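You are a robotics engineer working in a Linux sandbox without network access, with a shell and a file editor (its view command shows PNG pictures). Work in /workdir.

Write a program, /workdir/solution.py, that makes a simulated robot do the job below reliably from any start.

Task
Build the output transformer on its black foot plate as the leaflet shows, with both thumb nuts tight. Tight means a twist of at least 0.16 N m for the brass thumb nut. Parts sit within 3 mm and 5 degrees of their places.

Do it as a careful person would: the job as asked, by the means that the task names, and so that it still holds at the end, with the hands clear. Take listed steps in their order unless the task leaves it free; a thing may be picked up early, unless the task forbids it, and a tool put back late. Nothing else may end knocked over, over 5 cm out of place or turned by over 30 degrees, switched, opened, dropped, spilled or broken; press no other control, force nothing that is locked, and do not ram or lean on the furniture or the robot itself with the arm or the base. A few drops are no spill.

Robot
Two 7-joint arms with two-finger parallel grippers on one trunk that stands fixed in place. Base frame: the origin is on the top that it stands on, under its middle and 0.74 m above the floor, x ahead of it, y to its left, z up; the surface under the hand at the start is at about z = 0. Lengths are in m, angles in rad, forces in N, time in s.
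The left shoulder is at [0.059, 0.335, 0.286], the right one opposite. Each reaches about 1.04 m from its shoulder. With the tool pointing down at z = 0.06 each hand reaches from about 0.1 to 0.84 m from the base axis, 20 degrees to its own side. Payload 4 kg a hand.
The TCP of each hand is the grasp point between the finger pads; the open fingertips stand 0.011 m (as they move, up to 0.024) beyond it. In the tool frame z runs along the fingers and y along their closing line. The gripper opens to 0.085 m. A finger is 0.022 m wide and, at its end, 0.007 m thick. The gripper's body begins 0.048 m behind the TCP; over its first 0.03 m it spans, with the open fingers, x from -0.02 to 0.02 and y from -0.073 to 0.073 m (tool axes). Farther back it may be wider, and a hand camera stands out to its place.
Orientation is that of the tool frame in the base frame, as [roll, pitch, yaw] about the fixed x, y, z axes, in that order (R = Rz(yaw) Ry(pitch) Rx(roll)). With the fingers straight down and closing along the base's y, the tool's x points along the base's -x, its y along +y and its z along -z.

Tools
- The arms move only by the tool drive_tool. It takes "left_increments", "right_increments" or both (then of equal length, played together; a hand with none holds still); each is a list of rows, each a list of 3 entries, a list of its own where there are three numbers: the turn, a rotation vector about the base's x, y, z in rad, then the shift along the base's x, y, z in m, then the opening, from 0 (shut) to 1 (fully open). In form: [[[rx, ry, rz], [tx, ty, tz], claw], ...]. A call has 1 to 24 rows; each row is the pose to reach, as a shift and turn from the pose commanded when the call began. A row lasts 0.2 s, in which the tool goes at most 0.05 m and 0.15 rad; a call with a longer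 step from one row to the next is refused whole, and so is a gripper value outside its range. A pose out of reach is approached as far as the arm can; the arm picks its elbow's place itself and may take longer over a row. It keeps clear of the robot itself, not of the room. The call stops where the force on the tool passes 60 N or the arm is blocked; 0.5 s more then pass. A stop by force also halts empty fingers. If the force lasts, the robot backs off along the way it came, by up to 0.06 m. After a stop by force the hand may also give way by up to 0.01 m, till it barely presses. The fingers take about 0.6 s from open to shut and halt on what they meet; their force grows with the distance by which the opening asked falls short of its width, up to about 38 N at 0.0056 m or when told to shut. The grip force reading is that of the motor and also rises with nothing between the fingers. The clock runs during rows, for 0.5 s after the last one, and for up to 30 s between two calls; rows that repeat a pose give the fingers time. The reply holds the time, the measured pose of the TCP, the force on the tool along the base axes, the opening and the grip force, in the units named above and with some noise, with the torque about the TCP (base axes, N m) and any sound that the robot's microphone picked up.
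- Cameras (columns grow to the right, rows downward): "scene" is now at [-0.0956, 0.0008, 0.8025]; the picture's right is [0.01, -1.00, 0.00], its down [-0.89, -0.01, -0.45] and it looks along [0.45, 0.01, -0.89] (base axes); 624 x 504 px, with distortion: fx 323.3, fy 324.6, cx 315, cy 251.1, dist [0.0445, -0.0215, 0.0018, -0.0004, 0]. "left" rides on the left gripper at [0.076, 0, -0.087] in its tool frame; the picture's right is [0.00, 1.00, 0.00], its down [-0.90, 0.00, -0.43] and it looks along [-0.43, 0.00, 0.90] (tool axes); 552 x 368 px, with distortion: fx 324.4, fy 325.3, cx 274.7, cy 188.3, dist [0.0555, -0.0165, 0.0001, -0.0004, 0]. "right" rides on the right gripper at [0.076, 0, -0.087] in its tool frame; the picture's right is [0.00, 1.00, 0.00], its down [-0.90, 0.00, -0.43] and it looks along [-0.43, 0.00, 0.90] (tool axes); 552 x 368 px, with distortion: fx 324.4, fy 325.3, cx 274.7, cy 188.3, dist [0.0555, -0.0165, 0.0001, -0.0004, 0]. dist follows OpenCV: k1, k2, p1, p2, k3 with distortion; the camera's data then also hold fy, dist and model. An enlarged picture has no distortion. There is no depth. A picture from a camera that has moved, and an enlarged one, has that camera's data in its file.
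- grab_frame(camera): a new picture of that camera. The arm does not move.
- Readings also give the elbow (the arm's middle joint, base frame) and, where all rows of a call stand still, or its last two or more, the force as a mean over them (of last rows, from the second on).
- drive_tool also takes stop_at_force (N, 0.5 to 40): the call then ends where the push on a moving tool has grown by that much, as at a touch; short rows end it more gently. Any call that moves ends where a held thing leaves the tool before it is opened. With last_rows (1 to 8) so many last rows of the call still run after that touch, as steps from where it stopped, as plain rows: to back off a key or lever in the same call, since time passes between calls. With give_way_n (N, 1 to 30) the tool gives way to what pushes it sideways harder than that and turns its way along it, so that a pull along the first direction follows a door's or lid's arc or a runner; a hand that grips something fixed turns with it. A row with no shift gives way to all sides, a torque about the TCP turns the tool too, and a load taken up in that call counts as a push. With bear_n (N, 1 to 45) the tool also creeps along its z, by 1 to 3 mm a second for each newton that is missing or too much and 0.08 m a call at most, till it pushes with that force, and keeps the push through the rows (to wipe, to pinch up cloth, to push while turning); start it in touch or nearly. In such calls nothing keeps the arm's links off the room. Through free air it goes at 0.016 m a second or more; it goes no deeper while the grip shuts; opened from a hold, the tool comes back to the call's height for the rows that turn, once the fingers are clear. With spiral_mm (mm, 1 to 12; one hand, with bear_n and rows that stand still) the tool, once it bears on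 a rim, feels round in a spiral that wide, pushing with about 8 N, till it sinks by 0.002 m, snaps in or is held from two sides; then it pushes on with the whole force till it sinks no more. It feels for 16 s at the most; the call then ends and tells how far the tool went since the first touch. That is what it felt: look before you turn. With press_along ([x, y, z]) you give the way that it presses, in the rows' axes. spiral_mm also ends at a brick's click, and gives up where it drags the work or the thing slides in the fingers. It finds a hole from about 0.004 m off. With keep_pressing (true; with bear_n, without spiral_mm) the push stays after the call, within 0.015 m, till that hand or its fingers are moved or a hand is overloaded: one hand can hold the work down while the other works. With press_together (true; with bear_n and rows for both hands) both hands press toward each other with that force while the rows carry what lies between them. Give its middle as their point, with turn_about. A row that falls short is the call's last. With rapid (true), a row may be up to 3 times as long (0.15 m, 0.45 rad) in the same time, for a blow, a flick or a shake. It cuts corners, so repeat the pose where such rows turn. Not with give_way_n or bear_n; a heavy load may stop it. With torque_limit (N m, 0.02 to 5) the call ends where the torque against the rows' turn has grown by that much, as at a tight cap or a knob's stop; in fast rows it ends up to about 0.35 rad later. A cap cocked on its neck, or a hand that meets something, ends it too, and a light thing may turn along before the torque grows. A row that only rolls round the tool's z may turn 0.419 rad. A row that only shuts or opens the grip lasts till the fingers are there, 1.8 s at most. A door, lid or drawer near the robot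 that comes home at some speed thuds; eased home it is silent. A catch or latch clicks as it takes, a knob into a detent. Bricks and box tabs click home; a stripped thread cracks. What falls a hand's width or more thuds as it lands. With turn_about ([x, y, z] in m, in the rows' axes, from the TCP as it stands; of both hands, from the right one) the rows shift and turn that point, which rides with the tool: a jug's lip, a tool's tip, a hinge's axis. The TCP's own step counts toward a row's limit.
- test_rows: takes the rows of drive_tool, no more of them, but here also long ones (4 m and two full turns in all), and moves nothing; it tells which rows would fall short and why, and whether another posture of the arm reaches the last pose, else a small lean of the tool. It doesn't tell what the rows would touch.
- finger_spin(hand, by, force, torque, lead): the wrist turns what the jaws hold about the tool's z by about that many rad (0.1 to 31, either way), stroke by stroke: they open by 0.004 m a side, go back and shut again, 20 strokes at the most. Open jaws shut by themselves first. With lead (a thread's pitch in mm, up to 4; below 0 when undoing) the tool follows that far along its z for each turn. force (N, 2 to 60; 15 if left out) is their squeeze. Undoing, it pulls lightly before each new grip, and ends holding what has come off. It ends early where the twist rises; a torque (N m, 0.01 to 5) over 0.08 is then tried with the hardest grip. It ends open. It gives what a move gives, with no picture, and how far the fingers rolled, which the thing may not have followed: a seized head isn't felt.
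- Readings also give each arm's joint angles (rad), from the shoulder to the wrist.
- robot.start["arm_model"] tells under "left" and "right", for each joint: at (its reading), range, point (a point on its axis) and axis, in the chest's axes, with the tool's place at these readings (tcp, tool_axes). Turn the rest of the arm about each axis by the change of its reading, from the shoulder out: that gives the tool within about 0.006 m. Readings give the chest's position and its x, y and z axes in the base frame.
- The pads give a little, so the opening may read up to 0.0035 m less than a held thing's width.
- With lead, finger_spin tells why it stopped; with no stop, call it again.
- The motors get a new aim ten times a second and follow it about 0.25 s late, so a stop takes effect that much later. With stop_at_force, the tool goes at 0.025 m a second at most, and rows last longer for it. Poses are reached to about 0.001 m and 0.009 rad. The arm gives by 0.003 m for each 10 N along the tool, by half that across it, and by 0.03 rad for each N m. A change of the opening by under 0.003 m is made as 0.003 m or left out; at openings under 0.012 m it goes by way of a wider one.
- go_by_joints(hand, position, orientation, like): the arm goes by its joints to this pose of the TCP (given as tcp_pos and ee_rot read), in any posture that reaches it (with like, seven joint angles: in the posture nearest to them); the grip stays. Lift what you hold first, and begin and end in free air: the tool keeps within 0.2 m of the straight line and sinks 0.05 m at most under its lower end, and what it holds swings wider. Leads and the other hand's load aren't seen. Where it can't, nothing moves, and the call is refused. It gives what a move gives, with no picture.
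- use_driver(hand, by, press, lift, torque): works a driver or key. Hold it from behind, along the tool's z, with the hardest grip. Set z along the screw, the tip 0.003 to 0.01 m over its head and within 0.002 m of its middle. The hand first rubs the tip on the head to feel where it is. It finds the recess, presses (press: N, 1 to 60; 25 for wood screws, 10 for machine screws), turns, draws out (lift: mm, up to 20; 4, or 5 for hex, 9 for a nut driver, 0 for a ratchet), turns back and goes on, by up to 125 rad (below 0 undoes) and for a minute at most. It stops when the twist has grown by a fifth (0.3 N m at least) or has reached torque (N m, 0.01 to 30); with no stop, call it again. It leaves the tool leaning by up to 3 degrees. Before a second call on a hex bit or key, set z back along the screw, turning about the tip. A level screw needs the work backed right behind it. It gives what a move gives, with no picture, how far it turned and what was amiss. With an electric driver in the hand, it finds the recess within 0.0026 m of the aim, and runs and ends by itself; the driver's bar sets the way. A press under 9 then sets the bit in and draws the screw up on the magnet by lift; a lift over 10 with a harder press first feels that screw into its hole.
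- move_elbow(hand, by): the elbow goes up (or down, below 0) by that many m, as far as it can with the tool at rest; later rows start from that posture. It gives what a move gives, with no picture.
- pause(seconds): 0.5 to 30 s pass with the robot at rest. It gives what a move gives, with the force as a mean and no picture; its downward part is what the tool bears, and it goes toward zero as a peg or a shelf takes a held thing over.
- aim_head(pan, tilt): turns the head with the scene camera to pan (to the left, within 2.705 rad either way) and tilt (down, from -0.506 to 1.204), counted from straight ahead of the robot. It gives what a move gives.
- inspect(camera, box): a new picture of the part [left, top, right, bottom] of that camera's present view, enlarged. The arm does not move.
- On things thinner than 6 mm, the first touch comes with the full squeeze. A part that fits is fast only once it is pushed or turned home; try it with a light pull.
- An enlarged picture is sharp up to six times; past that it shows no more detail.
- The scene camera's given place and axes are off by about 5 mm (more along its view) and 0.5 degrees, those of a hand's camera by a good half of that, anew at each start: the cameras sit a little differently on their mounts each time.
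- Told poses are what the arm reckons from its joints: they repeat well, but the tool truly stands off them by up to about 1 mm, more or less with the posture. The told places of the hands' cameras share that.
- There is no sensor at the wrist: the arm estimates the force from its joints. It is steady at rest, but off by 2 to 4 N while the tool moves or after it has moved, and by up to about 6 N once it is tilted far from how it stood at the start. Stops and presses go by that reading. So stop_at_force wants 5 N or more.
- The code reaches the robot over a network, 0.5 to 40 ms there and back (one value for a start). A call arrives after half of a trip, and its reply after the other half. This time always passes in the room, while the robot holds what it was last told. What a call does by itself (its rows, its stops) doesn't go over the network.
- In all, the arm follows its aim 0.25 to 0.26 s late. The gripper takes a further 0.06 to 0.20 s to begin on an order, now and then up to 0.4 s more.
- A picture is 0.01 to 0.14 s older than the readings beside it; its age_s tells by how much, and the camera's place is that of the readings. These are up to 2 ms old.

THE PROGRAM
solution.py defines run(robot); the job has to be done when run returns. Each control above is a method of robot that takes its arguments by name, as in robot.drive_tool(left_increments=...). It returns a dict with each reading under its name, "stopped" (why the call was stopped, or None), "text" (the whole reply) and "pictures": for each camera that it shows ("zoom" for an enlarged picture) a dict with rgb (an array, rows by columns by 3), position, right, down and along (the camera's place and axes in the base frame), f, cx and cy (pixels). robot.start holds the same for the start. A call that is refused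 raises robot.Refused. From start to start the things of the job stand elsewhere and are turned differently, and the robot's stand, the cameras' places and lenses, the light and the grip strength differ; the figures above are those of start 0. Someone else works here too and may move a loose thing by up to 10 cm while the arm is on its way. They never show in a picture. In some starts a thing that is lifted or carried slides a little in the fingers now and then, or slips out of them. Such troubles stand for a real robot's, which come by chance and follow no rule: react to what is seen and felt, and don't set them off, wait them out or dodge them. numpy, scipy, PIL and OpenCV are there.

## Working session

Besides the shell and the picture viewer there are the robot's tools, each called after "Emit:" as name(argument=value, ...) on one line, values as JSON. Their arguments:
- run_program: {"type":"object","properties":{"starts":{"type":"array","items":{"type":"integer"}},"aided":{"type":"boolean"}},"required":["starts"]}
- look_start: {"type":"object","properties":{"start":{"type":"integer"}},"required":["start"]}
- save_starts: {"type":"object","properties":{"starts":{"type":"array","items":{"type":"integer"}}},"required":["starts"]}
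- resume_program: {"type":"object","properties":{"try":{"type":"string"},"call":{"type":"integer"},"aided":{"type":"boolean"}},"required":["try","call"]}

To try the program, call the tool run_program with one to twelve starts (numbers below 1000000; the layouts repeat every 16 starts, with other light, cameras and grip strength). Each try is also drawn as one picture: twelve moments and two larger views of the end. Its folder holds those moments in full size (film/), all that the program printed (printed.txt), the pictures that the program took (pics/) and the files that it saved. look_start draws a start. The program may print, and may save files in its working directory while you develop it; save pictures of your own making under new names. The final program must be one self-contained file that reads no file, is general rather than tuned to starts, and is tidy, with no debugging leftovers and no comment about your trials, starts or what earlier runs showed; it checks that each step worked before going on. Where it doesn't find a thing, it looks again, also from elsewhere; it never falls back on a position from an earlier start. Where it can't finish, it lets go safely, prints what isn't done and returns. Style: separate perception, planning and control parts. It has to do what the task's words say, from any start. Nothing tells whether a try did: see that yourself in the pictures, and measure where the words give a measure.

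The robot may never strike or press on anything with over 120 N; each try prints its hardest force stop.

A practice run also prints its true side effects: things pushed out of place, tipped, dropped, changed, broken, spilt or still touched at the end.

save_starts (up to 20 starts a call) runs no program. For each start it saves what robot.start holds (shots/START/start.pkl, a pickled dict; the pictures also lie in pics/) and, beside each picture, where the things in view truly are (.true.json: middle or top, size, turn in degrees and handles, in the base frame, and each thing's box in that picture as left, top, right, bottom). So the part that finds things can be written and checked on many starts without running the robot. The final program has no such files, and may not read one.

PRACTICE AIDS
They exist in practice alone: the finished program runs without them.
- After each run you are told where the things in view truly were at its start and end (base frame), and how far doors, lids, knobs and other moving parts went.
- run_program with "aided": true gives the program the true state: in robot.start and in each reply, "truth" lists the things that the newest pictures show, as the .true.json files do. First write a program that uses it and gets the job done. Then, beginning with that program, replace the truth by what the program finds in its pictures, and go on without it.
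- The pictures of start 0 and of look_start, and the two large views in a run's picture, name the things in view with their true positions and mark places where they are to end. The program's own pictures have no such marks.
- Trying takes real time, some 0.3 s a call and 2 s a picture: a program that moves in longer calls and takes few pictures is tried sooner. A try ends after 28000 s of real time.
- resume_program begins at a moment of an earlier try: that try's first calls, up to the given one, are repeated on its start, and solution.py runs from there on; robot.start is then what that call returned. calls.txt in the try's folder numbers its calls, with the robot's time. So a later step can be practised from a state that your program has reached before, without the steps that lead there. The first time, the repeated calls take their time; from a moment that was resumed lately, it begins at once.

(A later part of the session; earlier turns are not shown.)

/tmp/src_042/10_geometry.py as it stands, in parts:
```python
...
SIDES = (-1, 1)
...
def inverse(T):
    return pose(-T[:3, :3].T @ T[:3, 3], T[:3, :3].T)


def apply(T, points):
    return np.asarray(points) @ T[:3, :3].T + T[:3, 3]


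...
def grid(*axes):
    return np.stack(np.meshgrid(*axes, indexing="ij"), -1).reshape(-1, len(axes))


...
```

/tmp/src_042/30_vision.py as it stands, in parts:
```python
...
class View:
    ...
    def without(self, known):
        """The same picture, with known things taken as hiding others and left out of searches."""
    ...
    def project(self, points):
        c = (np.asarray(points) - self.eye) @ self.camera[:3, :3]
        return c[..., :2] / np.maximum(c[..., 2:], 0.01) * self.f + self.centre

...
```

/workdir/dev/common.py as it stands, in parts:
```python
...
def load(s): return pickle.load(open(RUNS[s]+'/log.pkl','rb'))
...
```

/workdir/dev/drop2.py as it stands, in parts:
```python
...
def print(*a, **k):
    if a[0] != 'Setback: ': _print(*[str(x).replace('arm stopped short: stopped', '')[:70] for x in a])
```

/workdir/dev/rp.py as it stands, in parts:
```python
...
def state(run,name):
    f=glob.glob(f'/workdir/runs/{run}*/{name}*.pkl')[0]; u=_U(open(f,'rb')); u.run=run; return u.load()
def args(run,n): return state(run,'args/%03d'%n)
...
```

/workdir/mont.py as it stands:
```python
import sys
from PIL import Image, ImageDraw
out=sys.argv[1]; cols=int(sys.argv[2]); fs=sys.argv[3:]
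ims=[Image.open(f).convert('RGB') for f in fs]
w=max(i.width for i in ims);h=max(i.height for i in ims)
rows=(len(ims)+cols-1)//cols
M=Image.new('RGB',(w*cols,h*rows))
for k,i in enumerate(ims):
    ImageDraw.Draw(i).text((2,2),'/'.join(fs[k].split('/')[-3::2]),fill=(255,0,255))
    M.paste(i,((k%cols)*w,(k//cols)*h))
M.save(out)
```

```bash
cd /workdir && cat src/55_pilot.py src/50_arm.py
```

```text
# ======================================================================================
# Control: getting about and looking around
# ======================================================================================

class Pilot:
    """Takes the hands about the bench, one at a time, without touching anything."""

    def __init__(self, robot):
        self.link = Link(robot)
        self.arms = [Arm(self.link, side) for side in ("left", "right")]
        self.world = World([arm.chain.shoulder for arm in self.arms])
        self.planner = Planner(self.world, self.arms)

    def unfold(self):
        for arm in self.arms:
            arm.move(shifted(arm.tool, [-0.04, 0, max(0.0, 0.38 - arm.tool[2, 3])]))
        self.park_both()

    def rise(self, arm):
        high = aloft(arm.tool, arm.opening, arm.load)
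        if high[2, 3] > arm.tool[2, 3] + 2 * MM:
            arm.move(high)

    def park(self, arm):
        if not arm.parked:
            self.rise(arm)
            joints = np.r_[arm.parking[:6], np.clip(arm.joints[6], -2.8, 2.8)]
            if arm.tool[2, 3] < 0.3:
                raised = self.planner.raised(arm, arm.joints, 0.32 - arm.tool[2, 3], 0.1)
                if raised is not None and not self.planner.sweep_clear(arm, arm.joints, joints):
                    arm.swing_to(raised)
            arm.swing_to(joints)
            arm.parked = True

    def park_both(self):
        for arm in self.arms:
            self.park(arm)

    def travel(self, arm, tool):
        """Take the tool to a pose at travelling height, with the other arm out of the way."""
        self.park(self.planner.other(arm))
        self.rise(arm)
        self.take_route(arm, tool)

    def take_route(self, arm, tool):
        path = self.planner.route(arm, tool)
        if path is None and not arm.parked:
            self.park(arm)
            path = self.planner.route(arm, tool)
        if path is None:
            raise Setback("there is no clear way")
        for joints in path[:-1]:
            arm.swing_to(joints)
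        arm.swing_to(path[-1], tool)

    def approach(self, arm, tool):
        """Take the tool to a pose: straight if that is near, else by way of the travelling height."""
        step = difference(tool, arm.tool)
        if (norm(step[:3]) > 0.16 or norm(step[3:]) > 0.12 or abs(arm.joints[2]) > 0.3
                or not self.planner.line_clear(pose(arm.tool[:3, 3], tool[:3, :3]), tool, arm.opening, load=arm.load)):
            self.travel(arm, aloft(tool, arm.opening, arm.load))
        if norm(difference(tool, arm.tool)[:3]) > 2.5 * MM:
            arm.move(tool)

    def go_to_see(self, point, distance):
        """Bring a hand's camera over a point, with the jaws open; returns that arm, or None if neither can."""
        for arm in sorted(self.arms, key=lambda arm: norm(arm.chain.shoulder - point)):
            tool = self.planner.vantage(arm, point, distance, np.arange(0, 6.2, math.pi / 6), (-0.5, -0.25, 0, 0.25, 0.5))
            if tool is not None and self.planner.route(arm, tool) is not None:
                self.travel(arm, tool)
                arm.set_jaws(FULL_OPENING)
                return arm
        return None

    def look(self, arm, points, margin, besides=None):
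        """A hand camera's view of the points, in which everything known but one thing counts as in the way."""
        load = [(arm.load.shape, arm.tool @ arm.load.T)] if arm.load else []
        return arm.look(points, margin, self.world.blockers(besides) + load)

    def look_from_both_sides(self, arm, tool, groups, margin, besides):
        """Views of groups of points on the foot plate, from either side of a tool's line of approach."""
        views = []
        for k, points in enumerate(groups):
            points = apply(self.world.foot.T, points)
            for side in SIDES[::1 - 2 * k]:
                sight = tool[:3, :3] @ unit([-0.22, 0.24 * side, 1])
                eye, middle = apply(tool, arm.mount[:3, 3]), points.mean(axis=0)
                self.approach(arm, self.planner.towards(arm, tool, middle + sight * (eye[2] - middle[2]) / sight[2] - eye))
                views.append(self.look(arm, points, margin, besides))
        return views


QUICK_SEARCH, LAST_SEARCH = ((0, SURE), (1, 0.82)), ((2, LIKELY),)  # thoroughness and least merit


class Scout:
    """Finds the bench and the parts on it, with the head's camera and with those of the hands."""

    def __init__(self, pilot):
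        self.pilot, self.link, self.world = pilot, pilot.link, pilot.world
        self.correction, self.decoys = np.eye(4), []

    def head_view(self):
        return View(self.link.call("grab_frame", camera="scene")["pictures"]["scene"], self.correction)

    def find_bench(self):
        """Find the kit board, the leaflets and the foot plate, and learn how each camera truly sits."""
        world = self.world
        for pan, tilt in ((0.1, 1.1), (0.5, 1.05), (-0.3, 1.05), (0.1, 0.9), (0.3, 1.2)):
            self.link.call("aim_head", pan=pan, tilt=tilt)
            board = find_board(self.head_view())
            if board is None:
                continue
            self.link.call("aim_head", pan=0.5 * math.atan2(board[1, 3], 0.4), tilt=min(tilt + 0.05, 1.2))
            wide = self.furnish(board)
            close = self.link.enlarge("scene", wide, apply(board @ FOOT_POCKET, FOOT.corners), 0.03)
            foot = find_foot(View(close, self.correction), board @ FOOT_POCKET, 0.025)
            if foot is not None and world.leaflets:
                break
        else:
            raise Setback("the kit board with its foot plate and leaflet isn't seen")
        world.foot = Thing(FOOT, on_table(foot.T))
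        world.built.append(world.foot)
        left, right = (self.calibrate_hand(arm) for arm in self.pilot.arms)
        world.foot.T = nudged(left, difference(right, left) / 2)
        for arm, T in zip(self.pilot.arms, (left, right)):
            arm.offset = difference(world.foot.T, T)[:3]
        self.pilot.park_both()
        self.furnish(world.foot.T @ inverse(FOOT_POCKET))

    def align_head(self, views, board, finest):
        """Set the head's camera right by views of the board, given its place."""
        shift = board @ inverse(refine(BOARD, board, views, BENCH, 5 * finest, finest).T)
        for view in views:
            view.camera = shift @ view.camera
        self.correction = inverse(views[0].told) @ views[0].camera

    def furnish(self, board):
        """Note the board's place and that of the furniture round it; returns the head's view."""
        wide = self.head_view()
        self.align_head([wide], board, 3 * MM)
        self.world.furnish(board, find_leaflets(wide, board) or [leaflet.T for leaflet in self.world.leaflets])
        return wide

    def calibrate_hand(self, arm):
        """Learn how a hand's camera truly sits; returns the foot plate's pose as that arm reckons it."""
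        foot, sightings = self.world.foot, []
        middle = apply(foot.T, EZ * 0.05)
        outward = math.atan2(*(middle - arm.chain.shoulder)[1::-1])
        for yaw, lean, distance in ((1.1, 0, 0.3), (2.0, 0.25, 0.26), (3.1, -0.2, 0.28), (4.2, 0.1, 0.25), (5.1, -0.1, 0.3),
                                    (3.7, 0, 0.32), (2.6, 0, 0.24), (1.5, -0.15, 0.28)):
            tool = self.pilot.planner.vantage(arm, middle, distance, outward + yaw + np.array([0, -0.3, 0.3]), [lean])
            if tool is not None and len(sightings) < 5:
                self.pilot.travel(arm, tool)
                view = self.pilot.look(arm, apply(foot.T, FOOT.corners), 0.008, foot)
                fit = find_foot(view, foot.T, 0.02)
                if fit is not None:
                    sightings.append((view, fit))
        if len(sightings) < 3:
            raise Setback(f"the {arm.side} camera doesn't make out the foot plate")
        arm.correction, T = calibrate(sightings)
        for view, _ in sightings:
            view.camera = view.told @ arm.correction
        arm.correction, foot.T = calibrate([(view, refine(FOOT, T, [view], BENCH, 1.5 * MM, 0.5 * MM))
                                            for view, _ in sightings])
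        return foot.T

    def from_head(self, tiles):
        """Enlarged views of tiles of the bench, each with its windows, taken with both arms drawn back."""
        self.pilot.park_both()
        wide = self.head_view()
        views = [View(self.link.enlarge("scene", wide, tile.corners, 0.05), self.correction) for tile in tiles]
        self.align_head(views, self.world.board.T, 1.2 * MM)
        return [(view, tile.split(3, 2)) for view, tile in zip(views, tiles)]

    def from_hand(self, tile):
        """The same of one tile, from whichever hand can get over it."""
        arm = self.pilot.go_to_see(tile.middle, 0.38)
        return [(self.pilot.look(arm, quarter.corners, 0.05), quarter.split(2, 2)) for quarter in tile.split(2, 2)] if arm else []

    def sight(self, arm, part, earlier, may_be_hidden=False):
        """Look at a loose part and correct its pose; returns the views that agree on where it is now, if any."""
        view = self.pilot.look(arm, apply(part.T, part.shape.corners), 0.012 if earlier else 0.02, part)
        if may_be_hidden and share_shown(part.shape, part.T, view) < 0.4:
            return [*earlier, view]
        fit = follow(part.kind, part.T, [view], self.world)
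        if earlier and (fit is None or fit.merit < LIKELY):
            # A sheen can wash its colour out; its edges alone then show that it is still there.
            if refine(part.shape, part.T, [view], KNOWN, 1.5 * MM).quality > SURE * part.kind.clarity:
                part.T = refine(part.shape, part.T, [view, *earlier], KNOWN, 1.5 * MM).T
                return [view, *earlier]
        if fit is None or (fit.merit < LIKELY and not (earlier and norm(fit.T[:3, 3] - part.T[:3, 3]) < 4 * MM)):
            return []
        both = follow(part.kind, fit.T, [view, *earlier], self.world, 0.004, 0) if earlier else None
        if both is not None and both.quality > fit.quality - 0.15:
            part.T = both.T
            return [view, *earlier]
        part.T = fit.T
        return [view]

    def pin_down(self, part):
        """Measure a loose part's pose from two sides; if it isn't there, it is forgotten. Returns whether it is."""
        arm, views, part.doubtful = self.pilot.go_to_see(part.T[:3, 3], 0.24), [], False
        if arm is None:
            return True
        for tool in [self.pilot.planner.aside(arm, arm.tool, 2.5 * k) for k in range(5)]:
            self.pilot.approach(arm, tool)
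            views = self.sight(arm, part, views) or views
            if len(views) > 1:
                return True
        self.forget(part)
        return False

    def forget(self, part):
        self.world.loose.remove(part)
        self.world.lost_at.append(part.T[:3, 3])
        self.decoys.append(part)

    def pick(self, sights, stages, decoys):
        """Pick parts out of views in stages of thoroughness, and take a close look at the doubtful ones."""
        for thoroughness, least in stages:
            pick_out(sights, self.world, thoroughness, least, decoys)
            for part in [part for part in self.world.loose if part.doubtful]:
                self.pin_down(part)

    def search_stack(self):
        """Look from several sides for missing parts that lie on what is built, or lean against it."""
        world, bulk = self.world, apply(self.world.foot.T, grid(SIDES, SIDES, (0, 1)) * [0.11, 0.08, 0.13])
        arm, views = self.pilot.go_to_see(bulk.mean(axis=0), 0.3), []
        if arm is None:
            return
        first = self.pilot.planner.random.uniform(0, math.pi)
        for tool in [self.pilot.planner.aside(arm, arm.tool, first + 2.1 * k, 0.08) for k in range(3)]:
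            self.pilot.approach(arm, tool)
            views.append(self.pilot.look(arm, bulk, 0.0))
        for kind in world.missing():
            fit = find_on_stack(kind, views, world)
            if fit is not None:
                world.loose.append(Part(kind, fit.T))

    def search(self, wanted, likeliest):
        """Search ever more widely and thoroughly, from some likeliest points outward, for as long as wanted() holds."""
        world = self.world
        tiles, stack = Patch(world.board.T @ pose([0, -0.075, 0]), (0.45, 0.345)).split(3, 3), Patch(world.foot.T, (0.1, 0.1))
        sights = self.from_head(tiles)
        forget_moved([view for view, _ in sights], world)
        self.pick(sights, QUICK_SEARCH, self.decoys)
        for patch in sorted([stack, *tiles], key=lambda patch: min(patch.distance(point) for point in likeliest)):
            if wanted() and patch is stack:
                self.search_stack()
            elif wanted():
                close = self.from_hand(patch)
                self.pick(close, QUICK_SEARCH, [])
                sights += close
        if wanted():
            self.pick(sights, LAST_SEARCH, self.decoys)
        world.lost_at.clear()

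    def find_all(self):
        """Look for every part; what the head doesn't see is likeliest to lie behind an arm."""
        self.search(self.world.missing, [base.T[:3, 3] * [3, 1.4, 0] for base in self.world.bases])

    def find(self, kind, point):
        """The loose part of a kind that lies nearest to a point. Whatever has gone missing is looked for first."""
        def parts():
            return [part for part in self.world.loose if part.kind is kind]

        if self.world.lost_at:
            self.search(self.world.missing, self.world.lost_at)
        elif not parts():
            self.search(lambda: not parts(), [point])
        if not parts():
            raise Setback(f"no {kind.name} is seen")
        return min(parts(), key=lambda part: len(part.failed_grips) + norm(part.T[:3, 3] - point))


# ======================================================================================
# Control: the robot's arms and cameras
# ======================================================================================

ROW_TIME, MOST_ROWS = 0.2, 24
LONGEST_SWING = np.array([1.1, 1.5, 1.5, 1.5, 1.5, 1.5, 2.6])


class Setback(Exception):
    """Something went wrong that another attempt may put right."""


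class Link:
    """The robot and its latest readings."""

    def __init__(self, robot):
        self.robot, self.readings = robot, robot.start

    def call(self, name, **arguments):
        try:
            reply = getattr(self.robot, name)(**arguments)
        except self.robot.Refused as refusal:
            raise Setback(f"{name} was refused: {refusal}") from refusal
        if "left_tcp_pos" in reply:
            self.readings = reply
        return reply

    def enlarge(self, camera, wide, points, margin):
        """A picture of that part of a camera's wide view which holds the points."""
        pixels = wide.project(points)
        middle = (pixels.min(axis=0) + pixels.max(axis=0)) / 2
        extent = np.ptp(pixels, axis=0) + 2 * margin * wide.scale(points.mean(axis=0))
        half = np.clip((extent / wide.size).max(), 1 / 6, 1) * wide.size / 2
        middle = np.clip(middle, half, wide.size - half)
        box = np.round(np.r_[middle - half, middle + half]).astype(int).tolist()
        return self.call("inspect", camera=camera, box=box)["pictures"]["zoom"]


class Arm:
    """One arm with its hand and camera."""

    def __init__(self, link, side):
        self.link, self.side = link, side
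        start = link.robot.start
        self.chain = Chain(start["arm_model"][side], pose(start["chest position"], np.array(start["chest axes"]).T))
        self.correction, self.offset = np.eye(4), np.zeros(3)  # of its camera on the mount, and of its told positions
        self.wide = View(start["pictures"][side])
        self.mount = inverse(self.tool) @ self.wide.camera
        self.claw, self.load, self.load_width, self.parked = 1.0, None, 0.0, False
        self.parking = np.array([0.1 * self.chain.axes[0, 2], -0.2, 0, 1.45, 0, 1.2, 0])
        tool, points, _ = self.chain.forward(self.parking)
        self.parked_points = np.vstack([np.linspace(a, b, 6) for a, b in
                                        itertools.pairwise([points[1], points[3], points[5], tool[:3, 3]])])

    def reading(self, name):
        return self.link.readings[f"{self.side}_{name}"]

    @property
    def tool(self):
        return pose(self.reading("tcp_pos") + self.offset, Rotation.from_euler("xyz", self.reading("ee_rot")).as_matrix())

    @property
    def joints(self):
        return np.array(self.reading("joint angles"))

    @property
    def opening(self):
        return self.reading("grip_width")

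    @property
    def lost_load(self):
        return self.load is not None and self.opening < self.load_width - 5 * MM

    def drive(self, steps, **options):
        """Play steps (shift and turn from where the call begins); returns why it stopped, if it did."""
        rows = [[step[3:].tolist(), step[:3].tolist(), self.claw] for step in steps]
        self.parked = False
        return self.link.call("drive_tool", **{f"{self.side}_increments": rows}, **options)["stopped"]

    def glide(self, target, speed=0.16, **options):
        """Go in a straight line, easing in and out; returns why it stopped short, if it did."""
        step = difference(target, self.tool)
        count = max(1, math.ceil(max(norm(step[:3]) / speed, norm(step[3:]) / 0.4) / ROW_TIME))
        paces = np.ones(count) if options or count < 3 else np.r_[0.5, np.ones(count - 1), 0.5]
        shares, count = np.r_[0, np.cumsum(paces)] / paces.sum(), len(paces)
        for first in range(0, count, MOST_ROWS):
            stopped = self.drive([step * (s - shares[first]) for s in shares[first + 1:first + 1 + MOST_ROWS]], **options)
            if stopped:
                return stopped
        return None

    def move(self, target, speed=0.16):
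        """Glide through free air."""
        for _ in range(2):
            stopped = self.glide(target, speed)
            if stopped:
                raise Setback(f"the {self.side} arm stopped short: {stopped}")
            if norm(difference(target, self.tool)[:3]) < 4 * MM:
                return
        raise Setback(f"the {self.side} arm doesn't reach its goal")

    def swing_to(self, joints, tool=None, halvings=2):
        """Go by the joints, in stages where the way is long or is refused in one go."""
        T = self.chain.forward(joints)[0] if tool is None else shifted(tool, -self.offset)
        self.parked = False
        if (np.abs(joints - self.joints) < LONGEST_SWING).all():
            try:
                stopped = self.link.call("go_by_joints", hand=self.side, position=T[:3, 3].tolist(), like=joints.tolist(),
                                         orientation=Rotation.from_matrix(T[:3, :3]).as_euler("xyz").tolist())["stopped"]
            except Setback:
                if not halvings:
                    raise
                halvings -= 1
            else:
                if stopped:
                    raise Setback(f"the {self.side} arm stopped short: {stopped}")
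                return
        self.swing_to((self.joints + joints) / 2, None, halvings)
        self.swing_to(joints, tool, halvings)

    def set_jaws(self, opening):
        self.claw = min(1.0, opening / FULL_OPENING)
        self.drive([np.zeros(6)])

    def look(self, points, margin, blockers):
        """An enlarged view of the points, with the fingers among what may hide them."""
        tool = self.tool
        self.wide.camera = tool @ self.mount @ self.correction
        picture = self.link.enlarge(self.side, self.wide, np.atleast_2d(points), margin)
        view = View(picture, self.correction, [*blockers, (fingers(max(0.0, self.opening - PAD_GIVE)), tool)])
        view.camera = shifted(view.camera, self.offset)
        return view
```

```bash
cd /workdir && python mont.py /tmp/a.png 2 runs/042_start54/pics/620_zoom.png runs/042_start54/pics/627_zoom.png runs/042_start44/pics/917_zoom.png runs/042_start44/pics/924_zoom.png; ls runs/042_start54/film | tail -3
```

```text
09_532s.png
10_715s.png
11_798s.png
```

View /tmp/a.png

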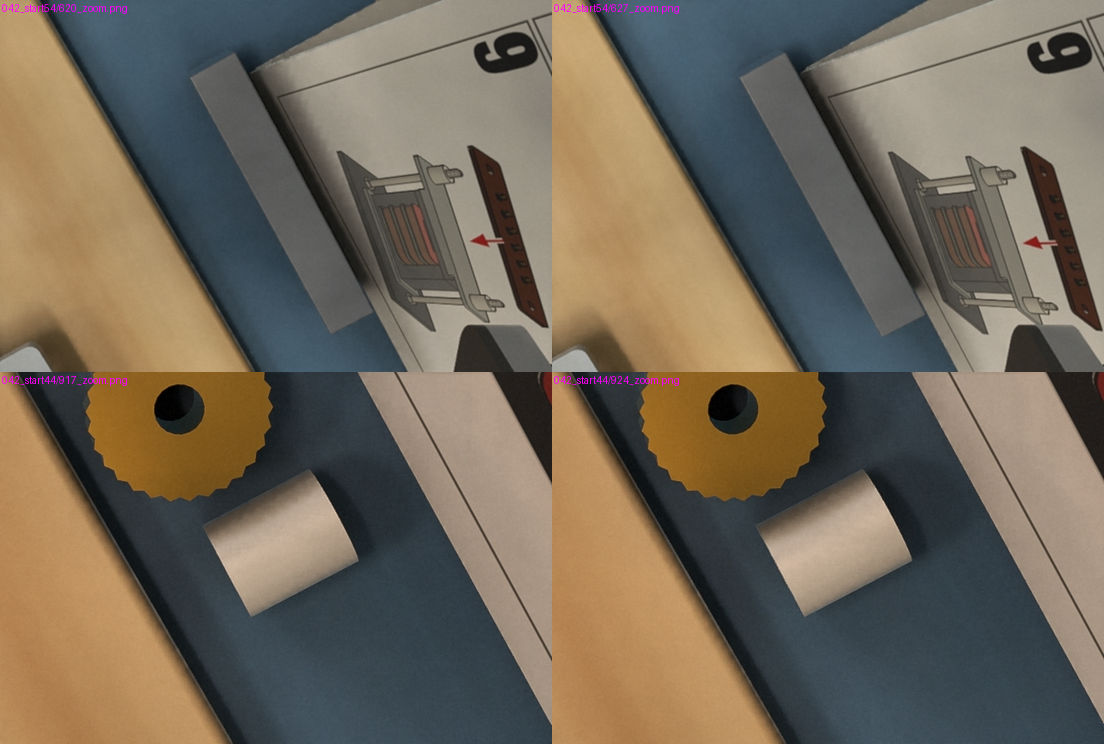

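```bash
cd /workdir && cat src/37_survey.py; python - <<'E'
import json,glob
f=sorted(glob.glob('/workdir/shots/6/pics/*scene*.true.json'))[0]
d=json.load(open(f))
for t in (d if isinstance(d,list) else d.get('things',d)):
    if any(k in t['name'] for k in ('leaf','board','easel','sheet')): print(t)
E
```

```text
# ======================================================================================
# Perception: searching the bench
# ======================================================================================

BENCH = spread(0.02, 0.02, 0.02, 0.05)


def find_board(view):
    places = grid(np.arange(0.2, 0.56, 0.07), np.arange(-0.35, 0.36, 0.07), np.arange(-0.3, 0.31, 0.05) - math.pi / 2)
    fit = locate(BOARD, [pose([x, y, 0], rot(EZ * a)) for x, y, a in places], [view],
                 spread(0.02, 0.006, 0.01, 0.05), 0.04, 0.006, 10, 0.003)
    return on_table(fit.T) if fit is not None and fit.quality > 0.5 else None


def find_leaflets(view, board):
    """The leaflets that lean behind the board and beside it."""
    fits = []
    for x in np.arange(-0.75, 0.2, 0.15):
        guesses = [board @ pose([x, 0.16, LEAFLET_FOOT], rot(EZ * a) @ rot(EX * LEAFLET_LEAN))
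                   for a in np.arange(-0.3, 0.31, 0.03)]
        fits.append(locate(LEAFLET, guesses, [view], np.array([0.02, 0.02, 0.002, 0.01, 0.01, 0.05]), 0.09, 0.006, 2, 0.003))
    found = []
    for fit in sorted(filter(None, fits), key=lambda fit: -fit.quality):
        if fit.quality > 0.6 and all(norm(fit.T[:3, 3] - T[:3, 3]) > 0.35 for T in found):
            found.append(fit.T)
    return found


def find_foot(view, expected, reach):
    guesses = [nudged(expected, np.r_[EZ * z, EZ * a]) for z in (-0.006, 0, 0.006) for a in (-0.025, 0, 0.025)]
    fit = locate(FOOT, guesses, [view], BENCH, reach, keep=3, finest=0.5 * MM)
    return fit if fit is not None and fit.quality > 0.5 else None


class Patch:
    """A level rectangle of the bench, given by its frame and half its sides."""

    def __init__(self, T, half):
        self.T, self.half = T, np.array(half)
        self.middle = T[:3, 3]
        self.corners = apply(T, grid(SIDES, SIDES, [0]) * [*half, 0])

    def split(self, columns, rows):
        half = self.half / [columns, rows]
        middles = (2 * grid(range(columns), range(rows)) + 1) * half - self.half
        return [Patch(self.T @ pose([x, y, 0]), half) for x, y in middles]

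    def distance(self, point):
        """How far beyond its nearest side a point lies; negative within."""
        return float((np.abs(apply(inverse(self.T), point)[:2]) - self.half).max())


def leads(kind, sights, world, thoroughness):
    """Poses at which a part may lie, each with the view that suggests it: on its stand, then the likeliest first."""
    cell, found = np.clip(kind.shape.reach / 16, 1.2 * MM, 2.5 * MM), []
    stands = [world.board.T @ T for owner, _, T in STANDS if owner is kind]
    for view, windows in sights:
        for window in windows:
            ground = np.mean([world.ground(corner) for corner in window.corners])
            guesses = [lying(kind, R, window.middle, ground) for R in attitudes(kind, thoroughness)]
            scored = search(view, kind.shape, guesses, window.half.max() + 0.008, cell, 3, kind.colour, 0.4 * kind.shape.reach)
            for T in (T for T in stands if window.distance(T[:3, 3]) <= 0):
                on_stand = search(view, kind.shape, [world.rest(kind, T[:3, :3], T[:3, 3])], 0.008, cell, 1, kind.colour)
                scored += [(score + 1, P) for score, P in on_stand]
            found += [(score, T, view) for score, T in scored]
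    for _, T, view in sorted(found, key=lambda lead: -lead[0]):
        height = world.rest(kind, T[:3, :3], T[:3, 3])[2, 3]
        yield pose(view.on_plane(view.project(T[:3, 3]), height), T[:3, :3]), view


def pick_out(sights, world, thoroughness, least, decoys):
    """Add missing parts of at least that merit to the world, from views given with the windows to search in them."""
    sights = [(view.without(world.blockers()), windows) for view, windows in sights]
    doubtful = []
    for kind in sorted(world.missing(), key=lambda kind: kind.colour is GREY):
        tried = [decoy for decoy in decoys if decoy.kind is kind]
        for T, view in leads(kind, sights, world, thoroughness if kind.turned else min(thoroughness, 1)):
            if not world.missing()[kind] or len(tried) > len(decoys) + (16, 10, 4)[thoroughness]:
                break
            if taken(Part(kind, T), tried + world.loose, 0.5):
                continue
            tried.append(Part(kind, T))
            fit = follow(kind, T, [view], world, 0.012, thoroughness)
            if fit is not None and fit.merit > least:
                part = Part(kind, fit.T, fit.merit < CERTAIN)
                doubtful.append((fit.merit - 0.2 * taken(part, [world.clutter], 0.5), part))
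                if doubtful[-1][0] > CERTAIN and not taken(part, world.built + world.loose):
                    world.loose.append(part)
    for worth, part in sorted(doubtful, key=lambda item: -item[0]):
        if worth > least and world.missing()[part.kind] and not taken(part, world.built + world.loose + world.bases):
            world.loose.append(part)


def find_on_stack(kind, views, world):
    """A part that lies on what is built, or leans against it; None if the views don't agree on one."""
    cell, fits = np.clip(kind.shape.reach / 16, 1.2 * MM, 2.5 * MM), []
    for view, height in itertools.product(views, np.arange(0.025, 0.13, 0.025)):
        guesses = [pose(apply(world.foot.T, EZ * height), R) for R in attitudes(kind, 2)]
        for _, T in search(view, kind.shape, guesses, 0.1, cell, 6, kind.colour, 0.3 * kind.shape.reach):
            alone = refine(kind.shape, T, [view], spread(0.01, 0.015, 0.2, 0.2), 2.5 * cell)
            if merit(kind, alone, view) > POSSIBLE and not taken(Part(kind, alone.T), world.built + world.loose, 0.4):
                fits.append(refine(kind.shape, alone.T, views, LOOSE, 3 * MM))
    for fit in fits:
        fit.merit = np.median([merit(kind, fit, view) for view in views])
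    free = [fit for fit in fits if fit.merit > LIKELY and not taken(Part(kind, fit.T), world.built + world.loose)]
    return max(free, key=lambda fit: fit.merit, default=None)


def taken(part, others, share=0.15):
    """Whether a part would have to lie inside one of the others by that share of its bulk, or in its very place."""
    return any((other.shape.distance(apply(inverse(other.T) @ part.T, part.shape.inside)) < 0).mean() > share
               or (other.shape is part.shape and norm(part.T[:3, 3] - other.T[:3, 3]) < max(part.kind.size[2] / 2, 4 * MM))
               for other in others)


def forget_moved(views, world):
    """Drop those loose parts from the world that the views ought to show and don't."""
    for part in list(world.loose):
        shown = [view.without(world.blockers(part)) for view in views if view.frames(view.project(part.T[:3, 3]), 20)]
        view = max(shown, key=lambda view: share_shown(part.shape, part.T, view), default=None)
        if view is not None and share_shown(part.shape, part.T, view) > 0.8:
            if follow(part.kind, part.T, [view], world, 0.008, 0) is None:
                world.loose.remove(part)
{'name': 'brown terminal board', 'centre': [0.435, 0.005, 0.028], 'size': [0.14, 0.036, 0.01], 'yaw': -90.0, 'tilt': 0, 'foot_top_z': [0.023, 0.033], 'box': [332, 237, 381, 256]}
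{'name': 'transformer kit board', 'centre': [0.36, 0.095, 0.012], 'size': [0.62, 0.28, 0.023], 'yaw': -90.0, 'tilt': 0, 'foot_top_z': [0.0, 0.023], 'box': [200, 209, 433, 337]}
```

```bash
cd /workdir && sed -n 95,259p src/10_geometry.py
```

```text
def grid(*axes):
    return np.stack(np.meshgrid(*axes, indexing="ij"), -1).reshape(-1, len(axes))


class Slab:
    """A box with rounded upright corners, given in mm; a cylinder is its roundest case.

    outlined: whether its edges are looked for in pictures; rims: which of its lower and upper rim are sharp
    """

    def __init__(self, length, width, bottom, top, radius=0.0, x=0.0, y=0.0, outlined=True, rims=SIDES):
        self.centre = np.array([x, y, (bottom + top) / 2]) * MM
        self.half = np.array([length, width, top - bottom]) * MM / 2
        self.radius = radius * MM
        self.outlined, self.rims = outlined, rims
        self.round = radius * 2 >= max(length, width)

    def side_distance(self, points):
        """Signed distance of the points from the outline, seen along z."""
        a = np.abs(points[..., 0] - self.centre[0]) - self.half[0] + self.radius
        b = np.abs(points[..., 1] - self.centre[1]) - self.half[1] + self.radius
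        return np.hypot(np.maximum(a, 0), np.maximum(b, 0)) + np.minimum(np.maximum(a, b), 0) - self.radius

    def distance(self, points):
        """Signed distance of the points from the surface."""
        side, end = self.side_distance(points), np.abs(points[..., 2] - self.centre[2]) - self.half[2]
        return np.hypot(np.maximum(side, 0), np.maximum(end, 0)) + np.minimum(np.maximum(side, end), 0)

    def rim(self, step):
        """Points round the outline at mid height, and the outward normals there."""
        inner = self.half[:2] - self.radius
        points, normals = [], []
        for k in range(4):
            out = np.round([math.cos(k * math.pi / 2), math.sin(k * math.pi / 2)])
            along = np.array([-out[1], out[0]])
            reach = abs(along @ inner)
            count = int(round(2 * reach / step))
            for s in (np.arange(count) + 0.5) / max(count, 1):
                points.append(out * self.half[:2] + along * reach * (2 * s - 1))
                normals.append(out)
            count = max(6 if self.round else 1, int(round(self.radius * math.pi / 2 / step))) if self.radius else 0
            for s in (np.arange(count) + 0.5) / max(count, 1):
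                normal = out * math.cos(s * math.pi / 2) + along * math.sin(s * math.pi / 2)
                points.append((out + along) * inner + normal * self.radius)
                normals.append(normal)
        flat = np.zeros((len(points), 1))
        return np.hstack([points, flat]) + self.centre, np.hstack([normals, flat])

    def heights(self, step):
        count = max(1, int(round(2 * self.half[2] / step)))
        return ((np.arange(count) + 0.5) / count * 2 - 1) * self.half[2]

    def creases(self, step, rims):
        """Points on the edges, each with the normals of the two faces that meet there."""
        points, normals = self.rim(step)
        found = [(points + s * self.half[2] * EZ, normals, np.tile(s * EZ, (len(points), 1))) for s in rims]
        if not self.radius:
            z = self.heights(step)[:, None]
            for sx, sy in itertools.product(SIDES, repeat=2):
                corner = self.centre + self.half * [sx, sy, 0]
                found.append((corner + z * EZ, np.tile(sx * EX, (len(z), 1)), np.tile(sy * EY, (len(z), 1))))
        return found

    def limbs(self, eye, step):
        """Points on the two lines along which a cylinder turns away from the eye."""
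        dx, dy = eye[:2] - self.centre[:2]
        if math.hypot(dx, dy) < 2 * self.radius:
            return np.zeros((0, 3))
        spread = math.acos(self.radius / math.hypot(dx, dy))
        z = self.heights(step)[:, None]
        angles = math.atan2(dy, dx) + np.array([-spread, spread])
        return np.vstack([self.centre + self.radius * np.array([math.cos(a), math.sin(a), 0]) + z * EZ
                          for a in angles])


def cylinder(diameter, bottom, top, **options):
    return Slab(diameter, diameter, bottom, top, diameter / 2, **options)


class Shape:
    """Slabs joined together, less some through holes, with the edges that a camera can see.

    step: the spacing of the points on its edges; grain: the size of a knurl or other detail that is left out;
    ribs: further slabs, whose edges show only from below
    """

    def __init__(self, solids, holes=(), step=2.0, grain=0.0, ribs=()):
        self.solids, self.holes, self.step, self.grain = [*solids, *ribs], list(holes), step * MM, grain * MM
        self.low = np.min([s.centre - s.half for s in self.solids], axis=0)
        self.high = np.max([s.centre + s.half for s in self.solids], axis=0)
        self.corners = grid(*zip(self.low, self.high))
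        self.reach = float(np.linalg.norm(self.corners, axis=1).max())
        self.from_above = self.edges([(s, s.rims) for s in [*solids, *holes] if s.outlined])
        self.from_below = self.edges([(s, s.rims) for s in [*solids, *holes, *ribs] if s.outlined])
        self.skin = self.edges([(s, SIDES) for s in self.solids])[0]

    def inside(self):
        """Points spread through the material, in no order."""
        cells = grid(*[np.linspace(a + 0.9 * MM, b - 0.9 * MM, count) for a, b, count in zip(self.low, self.high, (12, 9, 6))])
        return np.random.default_rng(0).permutation(cells[self.distance(cells) < -0.8 * MM])

    def edges(self, slabs):
        """Points and tangents on those edges of the slabs (each with its rims) that are edges of the whole."""
        drawn = [crease for slab, rims in slabs for crease in slab.creases(self.step, rims)]
        points, first, second = [np.vstack(column) for column in zip(*drawn)] if drawn else np.zeros((3, 0, 3))
        filled = sum(self.distance(points + 0.1 * MM * (a * first + b * second)) < 0
                     for a, b in itertools.product(SIDES, repeat=2))
        real = filled % 2 == 1
        return points[real], np.cross(first, second)[real]

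    def distance(self, points):
        d = self.solids[0].distance(points)
        for solid in self.solids[1:]:
            d = np.minimum(d, solid.distance(points))
        for hole in self.holes:
            d = np.maximum(d, -hole.side_distance(points))
        return d

    def touches(self, points, margin):
        """Whether any of the points is nearer to this shape than the margin."""
        near = points[((points > self.low - margin) & (points < self.high + margin)).all(axis=1)]
        return len(near) > 0 and self.distance(near).min() < margin

    def hides(self, points, eye):
        """Which of the points have this shape between them and the eye (all in its own frame)."""
        rays = eye - points
        rays = np.where(np.abs(rays) < 1e-9, 1e-9, rays)
        length = np.linalg.norm(rays, axis=1)
        hidden = np.zeros(len(points), bool)
        for solid in self.solids:
            a = (solid.centre - solid.half - points) / rays
            b = (solid.centre + solid.half - points) / rays
            enter = np.maximum(np.minimum(a, b).max(axis=1), 0.3 * MM / length)
            leave = np.minimum(np.maximum(a, b).min(axis=1), 1)
            cut = np.flatnonzero((leave > enter) & ~hidden)
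            if len(cut):
                t = enter[cut, None] + (leave - enter)[cut, None] * np.linspace(0.03, 0.97, 9)
                samples = points[cut, None] + t[..., None] * rays[cut, None]
                d = solid.distance(samples)
                for hole in self.holes:
                    d = np.maximum(d, -hole.side_distance(samples))
                hidden[cut] = (d < -0.02 * MM).any(axis=1)
        return hidden

    def edges_seen_from(self, eye):
        points, tangents = ([column] for column in (self.from_above if eye[2] > 0 else self.from_below))
        for solid in self.solids:
            if solid.round and solid.outlined:
                limbs = solid.limbs(eye, self.step)
                limbs = limbs[self.distance(limbs) > -0.05 * MM]
                points.append(limbs)
                tangents.append(np.tile(EZ, (len(limbs), 1)))
        points, tangents = np.vstack(points), np.vstack(tangents)
        seen = ~self.hides(points, eye)
        return points[seen], tangents[seen]


def collide(first, A, second, B, margin):
    """Whether two shapes at the poses A and B are nearer to each other than the margin."""
    relative = inverse(B) @ A
    if norm(np.maximum(np.maximum(second.low - relative[:3, 3], relative[:3, 3] - second.high), 0)) > first.reach + margin:
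        return False
    return (second.touches(apply(relative, first.skin), margin)
            or first.touches(apply(inverse(relative), second.skin), margin))
```

```bash
cd /workdir && cat dev/common.py; cat > /tmp/t6.py <<'E'
exec(open('/workdir/dev/rp.py').read())
ims=[]
for run,st in (('042_start44','state_10_865'),('042_start54','state_7_581')):
    b=state(run,st); w=b.world; B=inverse(w.board.T)
    fs=sorted(glob.glob(f'/workdir/runs/{run}/args/*.pkl'))
    got=[]
    for f in fs[::-1]:
        n=int(os.path.basename(f)[:-4]); name,a,k,r=args(run,n)
        if name=='follow' and len(a[2])==2: got=a[2]; break
    L=w.leaflets[0].T
    for v in got:
        v=v.without([])
        im=v.rgb.copy()
        for u in v.project(apply(L,grid(np.arange(-0.21,0.21,0.002),[0],[0]))): cv2.circle(im,tuple(np.round(u).astype(int).tolist()),1,(255,0,255),-1)
        for s in SIDES:
            for u in v.project(apply(L,grid([0.21*s],np.arange(0,0.2,0.002),[0]))): cv2.circle(im,tuple(np.round(u).astype(int).tolist()),1,(255,0,255),-1)
        ims.append(im); print(run,apply(B,v.eye))
cv2.imwrite('/tmp/a.png',np.vstack([np.hstack(ims[:2]),np.hstack(ims[2:])])[...,::-1])
E
python /tmp/t6.py
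```

```text
import glob,pickle,time,sys
for f in sorted(glob.glob('/workdir/src/*.py')): exec(compile(open(f).read(),f,'exec'))
np.set_printoptions(precision=2,suppress=True,linewidth=190)
RUNS={s:f'/workdir/runs/{"007" if s in(4,8) else "008"}_start{s}' for s in(0,1,3,4,6,7,8,10,11,14)}
def load(s): return pickle.load(open(RUNS[s]+'/log.pkl','rb'))
def draw(view,items,crop=None,w=400):
    im=np.clip(view.rgb,0,255).astype(np.uint8); allp=[]
    pts=[(outline(view,sh,T)[1],c) for sh,T,c in items]
    x0=y0=0; s=w/im.shape[1]
    if crop and pts and len(pts[0][0]):
        p=pts[0][0]; c=(p.min(0)+p.max(0))/2; r=max((p.max(0)-p.min(0)).max()*crop/2,20); x0,y0=c[0]-r,c[1]-r*.75; s=w/2/r
    im=cv2.warpAffine(im,np.array([[s,0,-x0*s],[0,s,-y0*s]]),(w,int(w*.75)),flags=cv2.INTER_CUBIC)
    for p,c in pts:
        for u in p: cv2.circle(im,tuple(np.round((u-[x0,y0])*s*16).astype(int).tolist()),10,c,-1,cv2.LINE_AA,4)
    return im
def label(im,t,y=12): cv2.putText(im,t,(2,y),0,.42,(0,0,0),3); cv2.putText(im,t,(2,y),0,.42,(255,255,255),1); return im
def sheet(ims,cols,name='/tmp/a.png'):
    ims=list(ims)
    while len(ims)%cols: ims.append(ims[0]*0)
    cv2.imwrite(name,np.vstack([np.hstack(ims[i:i+cols]) for i in range(0,len(ims),cols)])[...,::-1])
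MAG=(255,0,255);GRN=(0,255,0)
NAMES = {'brass thumb nut': NUT, 'brown terminal board': TERMINAL, 'ceramic spacer': SPACER, 'core bar': BAR, 'insulating washer': WASHER,
         'red coil': RED_COIL, 'yellow coil': YELLOW_COIL, 'steel clamp': CLAMP, 'three-legged core': CORE}
def true_parts(d):
    out=[]
    for t in d['truth']:
        if t['name'] in NAMES:
            k=NAMES[t['name']]; p=np.array(t['centre'])+EZ*{CLAMP:0.003,TERMINAL:-0.003}.get(k,0)
            if not any(k is o[0] and norm(p-o[1][:3,3])<0.004 for o in out): out.append((k,pose(p,rot(EZ*math.radians(t['yaw']))),t.get('tilt',0)))
    return out
import json
def pic(run,n):
    f=glob.glob(f'/workdir/runs/{run}*/pics/{n:03d}_*.json')[0]; j=json.load(open(f)); j['rgb']=cv2.imread(f[:-5]+'.png')[...,::-1]; return j
042_start44 [0.08 0.15 0.26]
042_start44 [0.1  0.13 0.27]
042_start54 [-0.22  0.17  0.26]
042_start54 [-0.2   0.14  0.26]
```

View /tmp/a.png

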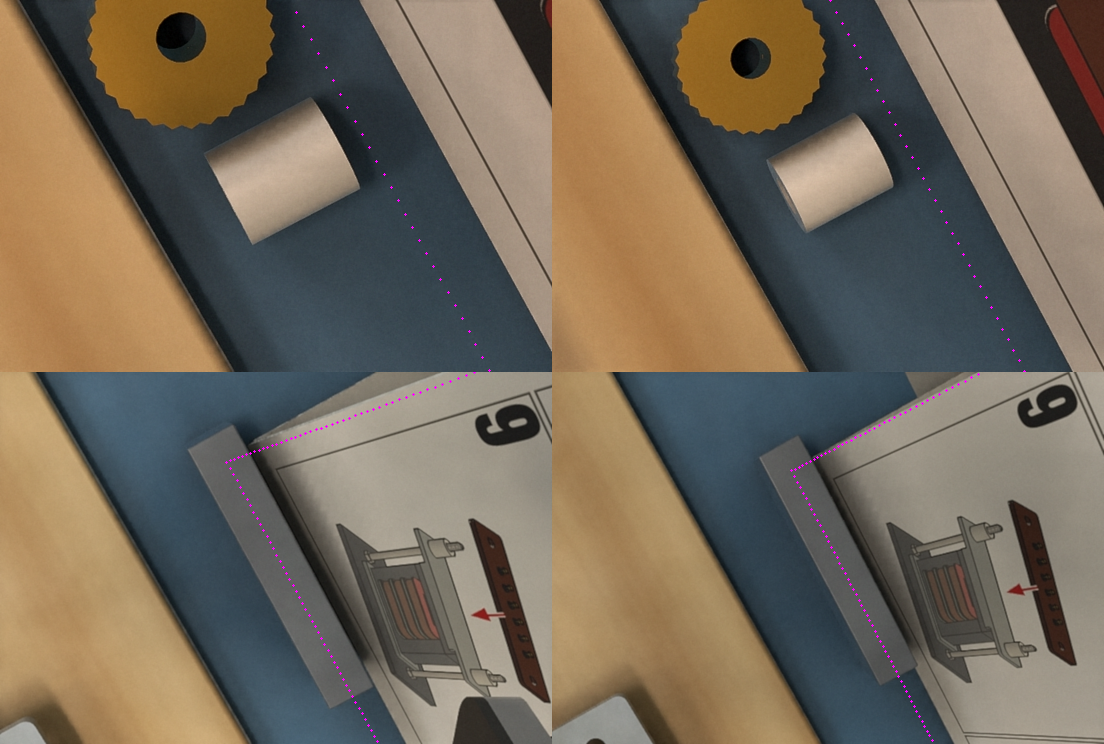

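```bash
cd /workdir && sed -n 1,175p src/30_vision.py
```

```text
# ======================================================================================
# Perception: fitting a model's edges to pictures
# ======================================================================================

BINS = 8     # directions into which edges are sorted for a search
GLARE = 150  # how bright the weakest channel of a clipped pixel is when its colour is lost


def camera_pose(picture):
    axes = np.column_stack([picture["right"], picture["down"], picture["along"]])
    return pose(picture["position"], Rotation.from_matrix(axes).as_matrix())


def hidden_from(eye, points, blockers):
    """Which of the points lie behind one of the blockers, each a shape with its pose."""
    hidden = np.zeros(len(points), bool)
    rays = points - eye
    for shape, T in blockers:
        share = np.clip(rays @ (T[:3, 3] - eye) / (rays * rays).sum(axis=1), 0, 1)
        near = ~hidden & (np.linalg.norm(eye + share[:, None] * rays - T[:3, 3], axis=1) < shape.reach)
        if near.any():
            back = inverse(T)
            hidden[near] = shape.hides(apply(back, points[near]), apply(back, eye))
    return hidden


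class View:
    """A picture without distortion, its camera, and the known things that can hide others in it."""

    def __init__(self, picture, correction=np.eye(4), blockers=()):
        rgb = np.ascontiguousarray(picture["rgb"], np.uint8)
        self.f, self.centre = picture["f"], np.array([picture["cx"], picture["cy"]])
        self.size = np.array(rgb.shape[1::-1])
        if picture.get("dist") is not None:
            wanted = np.array([[self.f, 0, self.centre[0]], [0, self.f, self.centre[1]], [0, 0, 1]])
            given = wanted.copy()
            given[1, 1] = picture["fy"]
            maps = cv2.initUndistortRectifyMap(given, np.array(picture["dist"]), None, wanted,
                                               tuple(self.size.tolist()), cv2.CV_32FC1)
            rgb = cv2.remap(rgb, *maps, cv2.INTER_CUBIC, borderMode=cv2.BORDER_REPLICATE)
        self.rgb = rgb
        self.gain = 150 / max(np.percentile(rgb[::4, ::4].mean(axis=2), 75), 40)
        self.told = camera_pose(picture)
        self.camera = self.told @ correction
        self.blockers, self.slop = list(blockers), 0.2 * MM
        self.unexplained = np.ones(rgb.shape[:2], np.uint8)

    @property
    def eye(self):
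        return self.camera[:3, 3]

    def relative_to(self, T):
        """The same picture, with all places reckoned in the frame T."""
        view, back = copy.copy(self), inverse(T)
        view.camera, view.blockers = back @ self.camera, [(shape, back @ P) for shape, P in self.blockers]
        return view

    def without(self, known):
        """The same picture, with known things taken as hiding others and left out of searches."""
        view = copy.copy(self)
        view.blockers, view.unexplained = self.blockers + list(known), self.unexplained.copy()
        for shape, T in view.blockers:
            for solid in (solid for solid in shape.solids if solid.outlined):
                rim = solid.rim(3 * MM)
                points = apply(T, np.vstack([rim[0] + 2 * MM * rim[1] + s * solid.half[2] * EZ for s in SIDES]))
                if self.depth(points).min() > 0.02:
                    cv2.fillConvexPoly(view.unexplained, cv2.convexHull(self.project(points).astype(np.int32)), 0)
        return view

    def project(self, points):
        c = (np.asarray(points) - self.eye) @ self.camera[:3, :3]
        return c[..., :2] / np.maximum(c[..., 2:], 0.01) * self.f + self.centre

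    def depth(self, points):
        return np.maximum((np.asarray(points) - self.eye) @ self.camera[:3, 2], 0.01)

    def scale(self, point):
        """Pixels per metre at that point."""
        return self.f / float(self.depth(point))

    def on_plane(self, pixels, z):
        pixels = np.asarray(pixels, float)
        rays = np.concatenate([(pixels - self.centre) / self.f, np.ones_like(pixels[..., :1])], axis=-1)
        rays = rays @ self.camera[:3, :3].T
        toward = math.copysign(1, z - self.eye[2])
        return self.eye + rays * abs(z - self.eye[2]) / np.maximum(toward * rays[..., 2:], 0.05)

    def frames(self, pixels, margin=2):
        return ((pixels >= margin) & (pixels <= self.size - 1 - margin)).all(axis=-1)

    def blocked(self, points):
        return hidden_from(self.eye, points, self.blockers)

    def colours(self, points):
        pixels = self.project(points)
        pixels = np.round(pixels[self.frames(pixels)]).astype(int)
        return self.rgb[pixels[:, 1], pixels[:, 0]].astype(np.float32)

    def smoothed(self, sigma):
        return self.blurred(max(0, round(2 * math.log2(sigma / 0.8))))

    @functools.lru_cache(12)
    def blurred(self, level):
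        return cv2.GaussianBlur(self.rgb * np.float32(self.gain), (0, 0), 0.8 * 2 ** (level / 2))

    def size_in(self, cell):
        """The picture's size in cells of about that many pixels."""
        cell = 2 ** (max(0, round(3 * math.log2(cell))) / 3)
        return tuple(np.maximum(np.round(self.size / cell).astype(int), 8).tolist())

    def shrunk(self, size):
        return cv2.resize(self.blurred(0), size, interpolation=cv2.INTER_AREA)

    @functools.lru_cache(4)
    def edge_maps(self, size, faintest):
        """For each cell of the picture shrunk to that size: how well an edge of each direction is borne out."""
        small = self.shrunk(size)
        gx, gy = (cv2.Sobel(small, cv2.CV_32F, *order) / 8 for order in ((1, 0), (0, 1)))
        c, s = (gx * gx - gy * gy).sum(axis=2), 2 * (gx * gy).sum(axis=2)
        energy = np.hypot(c, s) + 1e-6
        strength = energy / (energy + max(faintest, 12 * np.median(energy)))
        strength *= cv2.resize(self.unexplained.astype(np.float32), size, interpolation=cv2.INTER_AREA)
        maps = []
        for k in range(BINS):
            agree = (1 + (c * math.cos(2 * math.pi * k / BINS) + s * math.sin(2 * math.pi * k / BINS)) / energy) / 2
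            maps.append(cv2.GaussianBlur((strength * agree ** 6).astype(np.float32), (0, 0), 0.9))
        return np.array(maps) - 0.5 * np.mean(maps, axis=0)

    @functools.lru_cache(4)
    def colour_map(self, size, colour):
        """For each cell of the picture shrunk to that size: how like the colour it is. Glare tells nothing."""
        small = self.shrunk(size)
        return np.where(glaring(small / self.gain), 0.7, 1 / (1 + stray(small, colour) ** 6)).astype(np.float32)


def glaring(rgb):
    return (rgb.max(axis=-1) > 245) & (rgb.min(axis=-1) > GLARE)


def stray(rgb, colour):
    """How far pixels are from a colour, in units of what the light can make of it."""
    red, green, blue = np.moveaxis(np.log(np.maximum(rgb, 1)), -1, 0)
    return np.hypot(red - green - colour[0], green - blue - colour[1]) / colour[2]


def outline(view, shape, T, use_blockers=True):
    """The edge points of a shape that a view shows: in the base frame, as pixels, and their normals."""
    points, tangents = shape.edges_seen_from(apply(inverse(T), view.eye))
    points, tangents = apply(T, points), tangents @ T[:3, :3].T
    pixels = view.project(points)
    along = view.project(points + 0.1 * MM * tangents) - pixels
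    keep = np.linalg.norm(along, axis=1) > 0.25 * 0.1 * MM * view.f / view.depth(points)
    if use_blockers:
        keep &= view.frames(pixels, 3)
        keep[keep] = ~view.blocked(points[keep])
    along = unit(along[keep])
    return points[keep], pixels[keep], np.column_stack([-along[:, 1], along[:, 0]])


def nearest_edges(view, pixels, normals, reach, grain):
    """How far along each normal (pixels) the likeliest edge of the picture lies; nan where there is none."""
    spacing = max(0.5, reach / 10, grain)
    image = view.smoothed(max(0.8, spacing))
    count = math.ceil(reach / spacing)
    steps = np.arange(-count - 2, count + 3) * spacing
    along = np.column_stack([normals[:, 1], -normals[:, 0]]) * max(1.5, 2 * spacing)
    lines = []
    for side in (-1, 0, 1):
        at = (pixels[:, None] + side * along[:, None] + steps[:, None] * normals[:, None]).astype(np.float32)
        lines.append(cv2.remap(image, at[..., 0], at[..., 1], cv2.INTER_CUBIC, borderMode=cv2.BORDER_REPLICATE))
    profile = sum(lines) / 3
    slope = np.linalg.norm(profile[:, 2:] - profile[:, :-2], axis=2)
    across = np.linalg.norm(lines[2] - lines[0], axis=2)[:, 2:-2] * spacing / max(1.5, 2 * spacing)
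```

```bash
cd /workdir && cat dev/showlog.py; python - <<'E'
import pickle
d=pickle.load(open('/workdir/runs/008_start6/log.pkl','rb'))
print(d.keys()); print([(l[0] if isinstance(l,tuple) else l.get('tag')) for l in d['log']]); l=d['log'][0]; print(type(l), [type(x) for x in l] if isinstance(l,tuple) else l.keys())
E
```

```text
import pickle,sys,cv2,numpy as np
d=pickle.load(open(sys.argv[1]+'/log.pkl','rb')); L=d['log'] if isinstance(d,dict) else d
tags=sys.argv[2].split(','); cols=int(sys.argv[3]); w=int(sys.argv[4]) if len(sys.argv)>4 else 400
ims=[]
for i,l in enumerate(L):
    if l['tag'] in tags or str(i) in tags:
        a=l['pic']['rgb']; s=min(w/a.shape[1],w*.75/a.shape[0]); a=cv2.resize(a,None,fx=s,fy=s,interpolation=cv2.INTER_AREA); b=np.zeros((int(w*.75)+1,w+1,3),np.uint8); b[:a.shape[0],:a.shape[1]]=a
        cv2.putText(b,f"{i} {l['tag']}",(2,12),0,.45,(255,0,255)); ims.append(b)
while len(ims)%cols: ims.append(ims[0]*0)
cv2.imwrite('/tmp/a.png',np.vstack([np.hstack(ims[i:i+cols]) for i in range(0,len(ims),cols)])[...,::-1])Traceback (most recent call last):
  File "<stdin>", line 2, in <module>
FileNotFoundError: [Errno 2] No such file or directory: '/workdir/runs/008_start6/log.pkl'
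```

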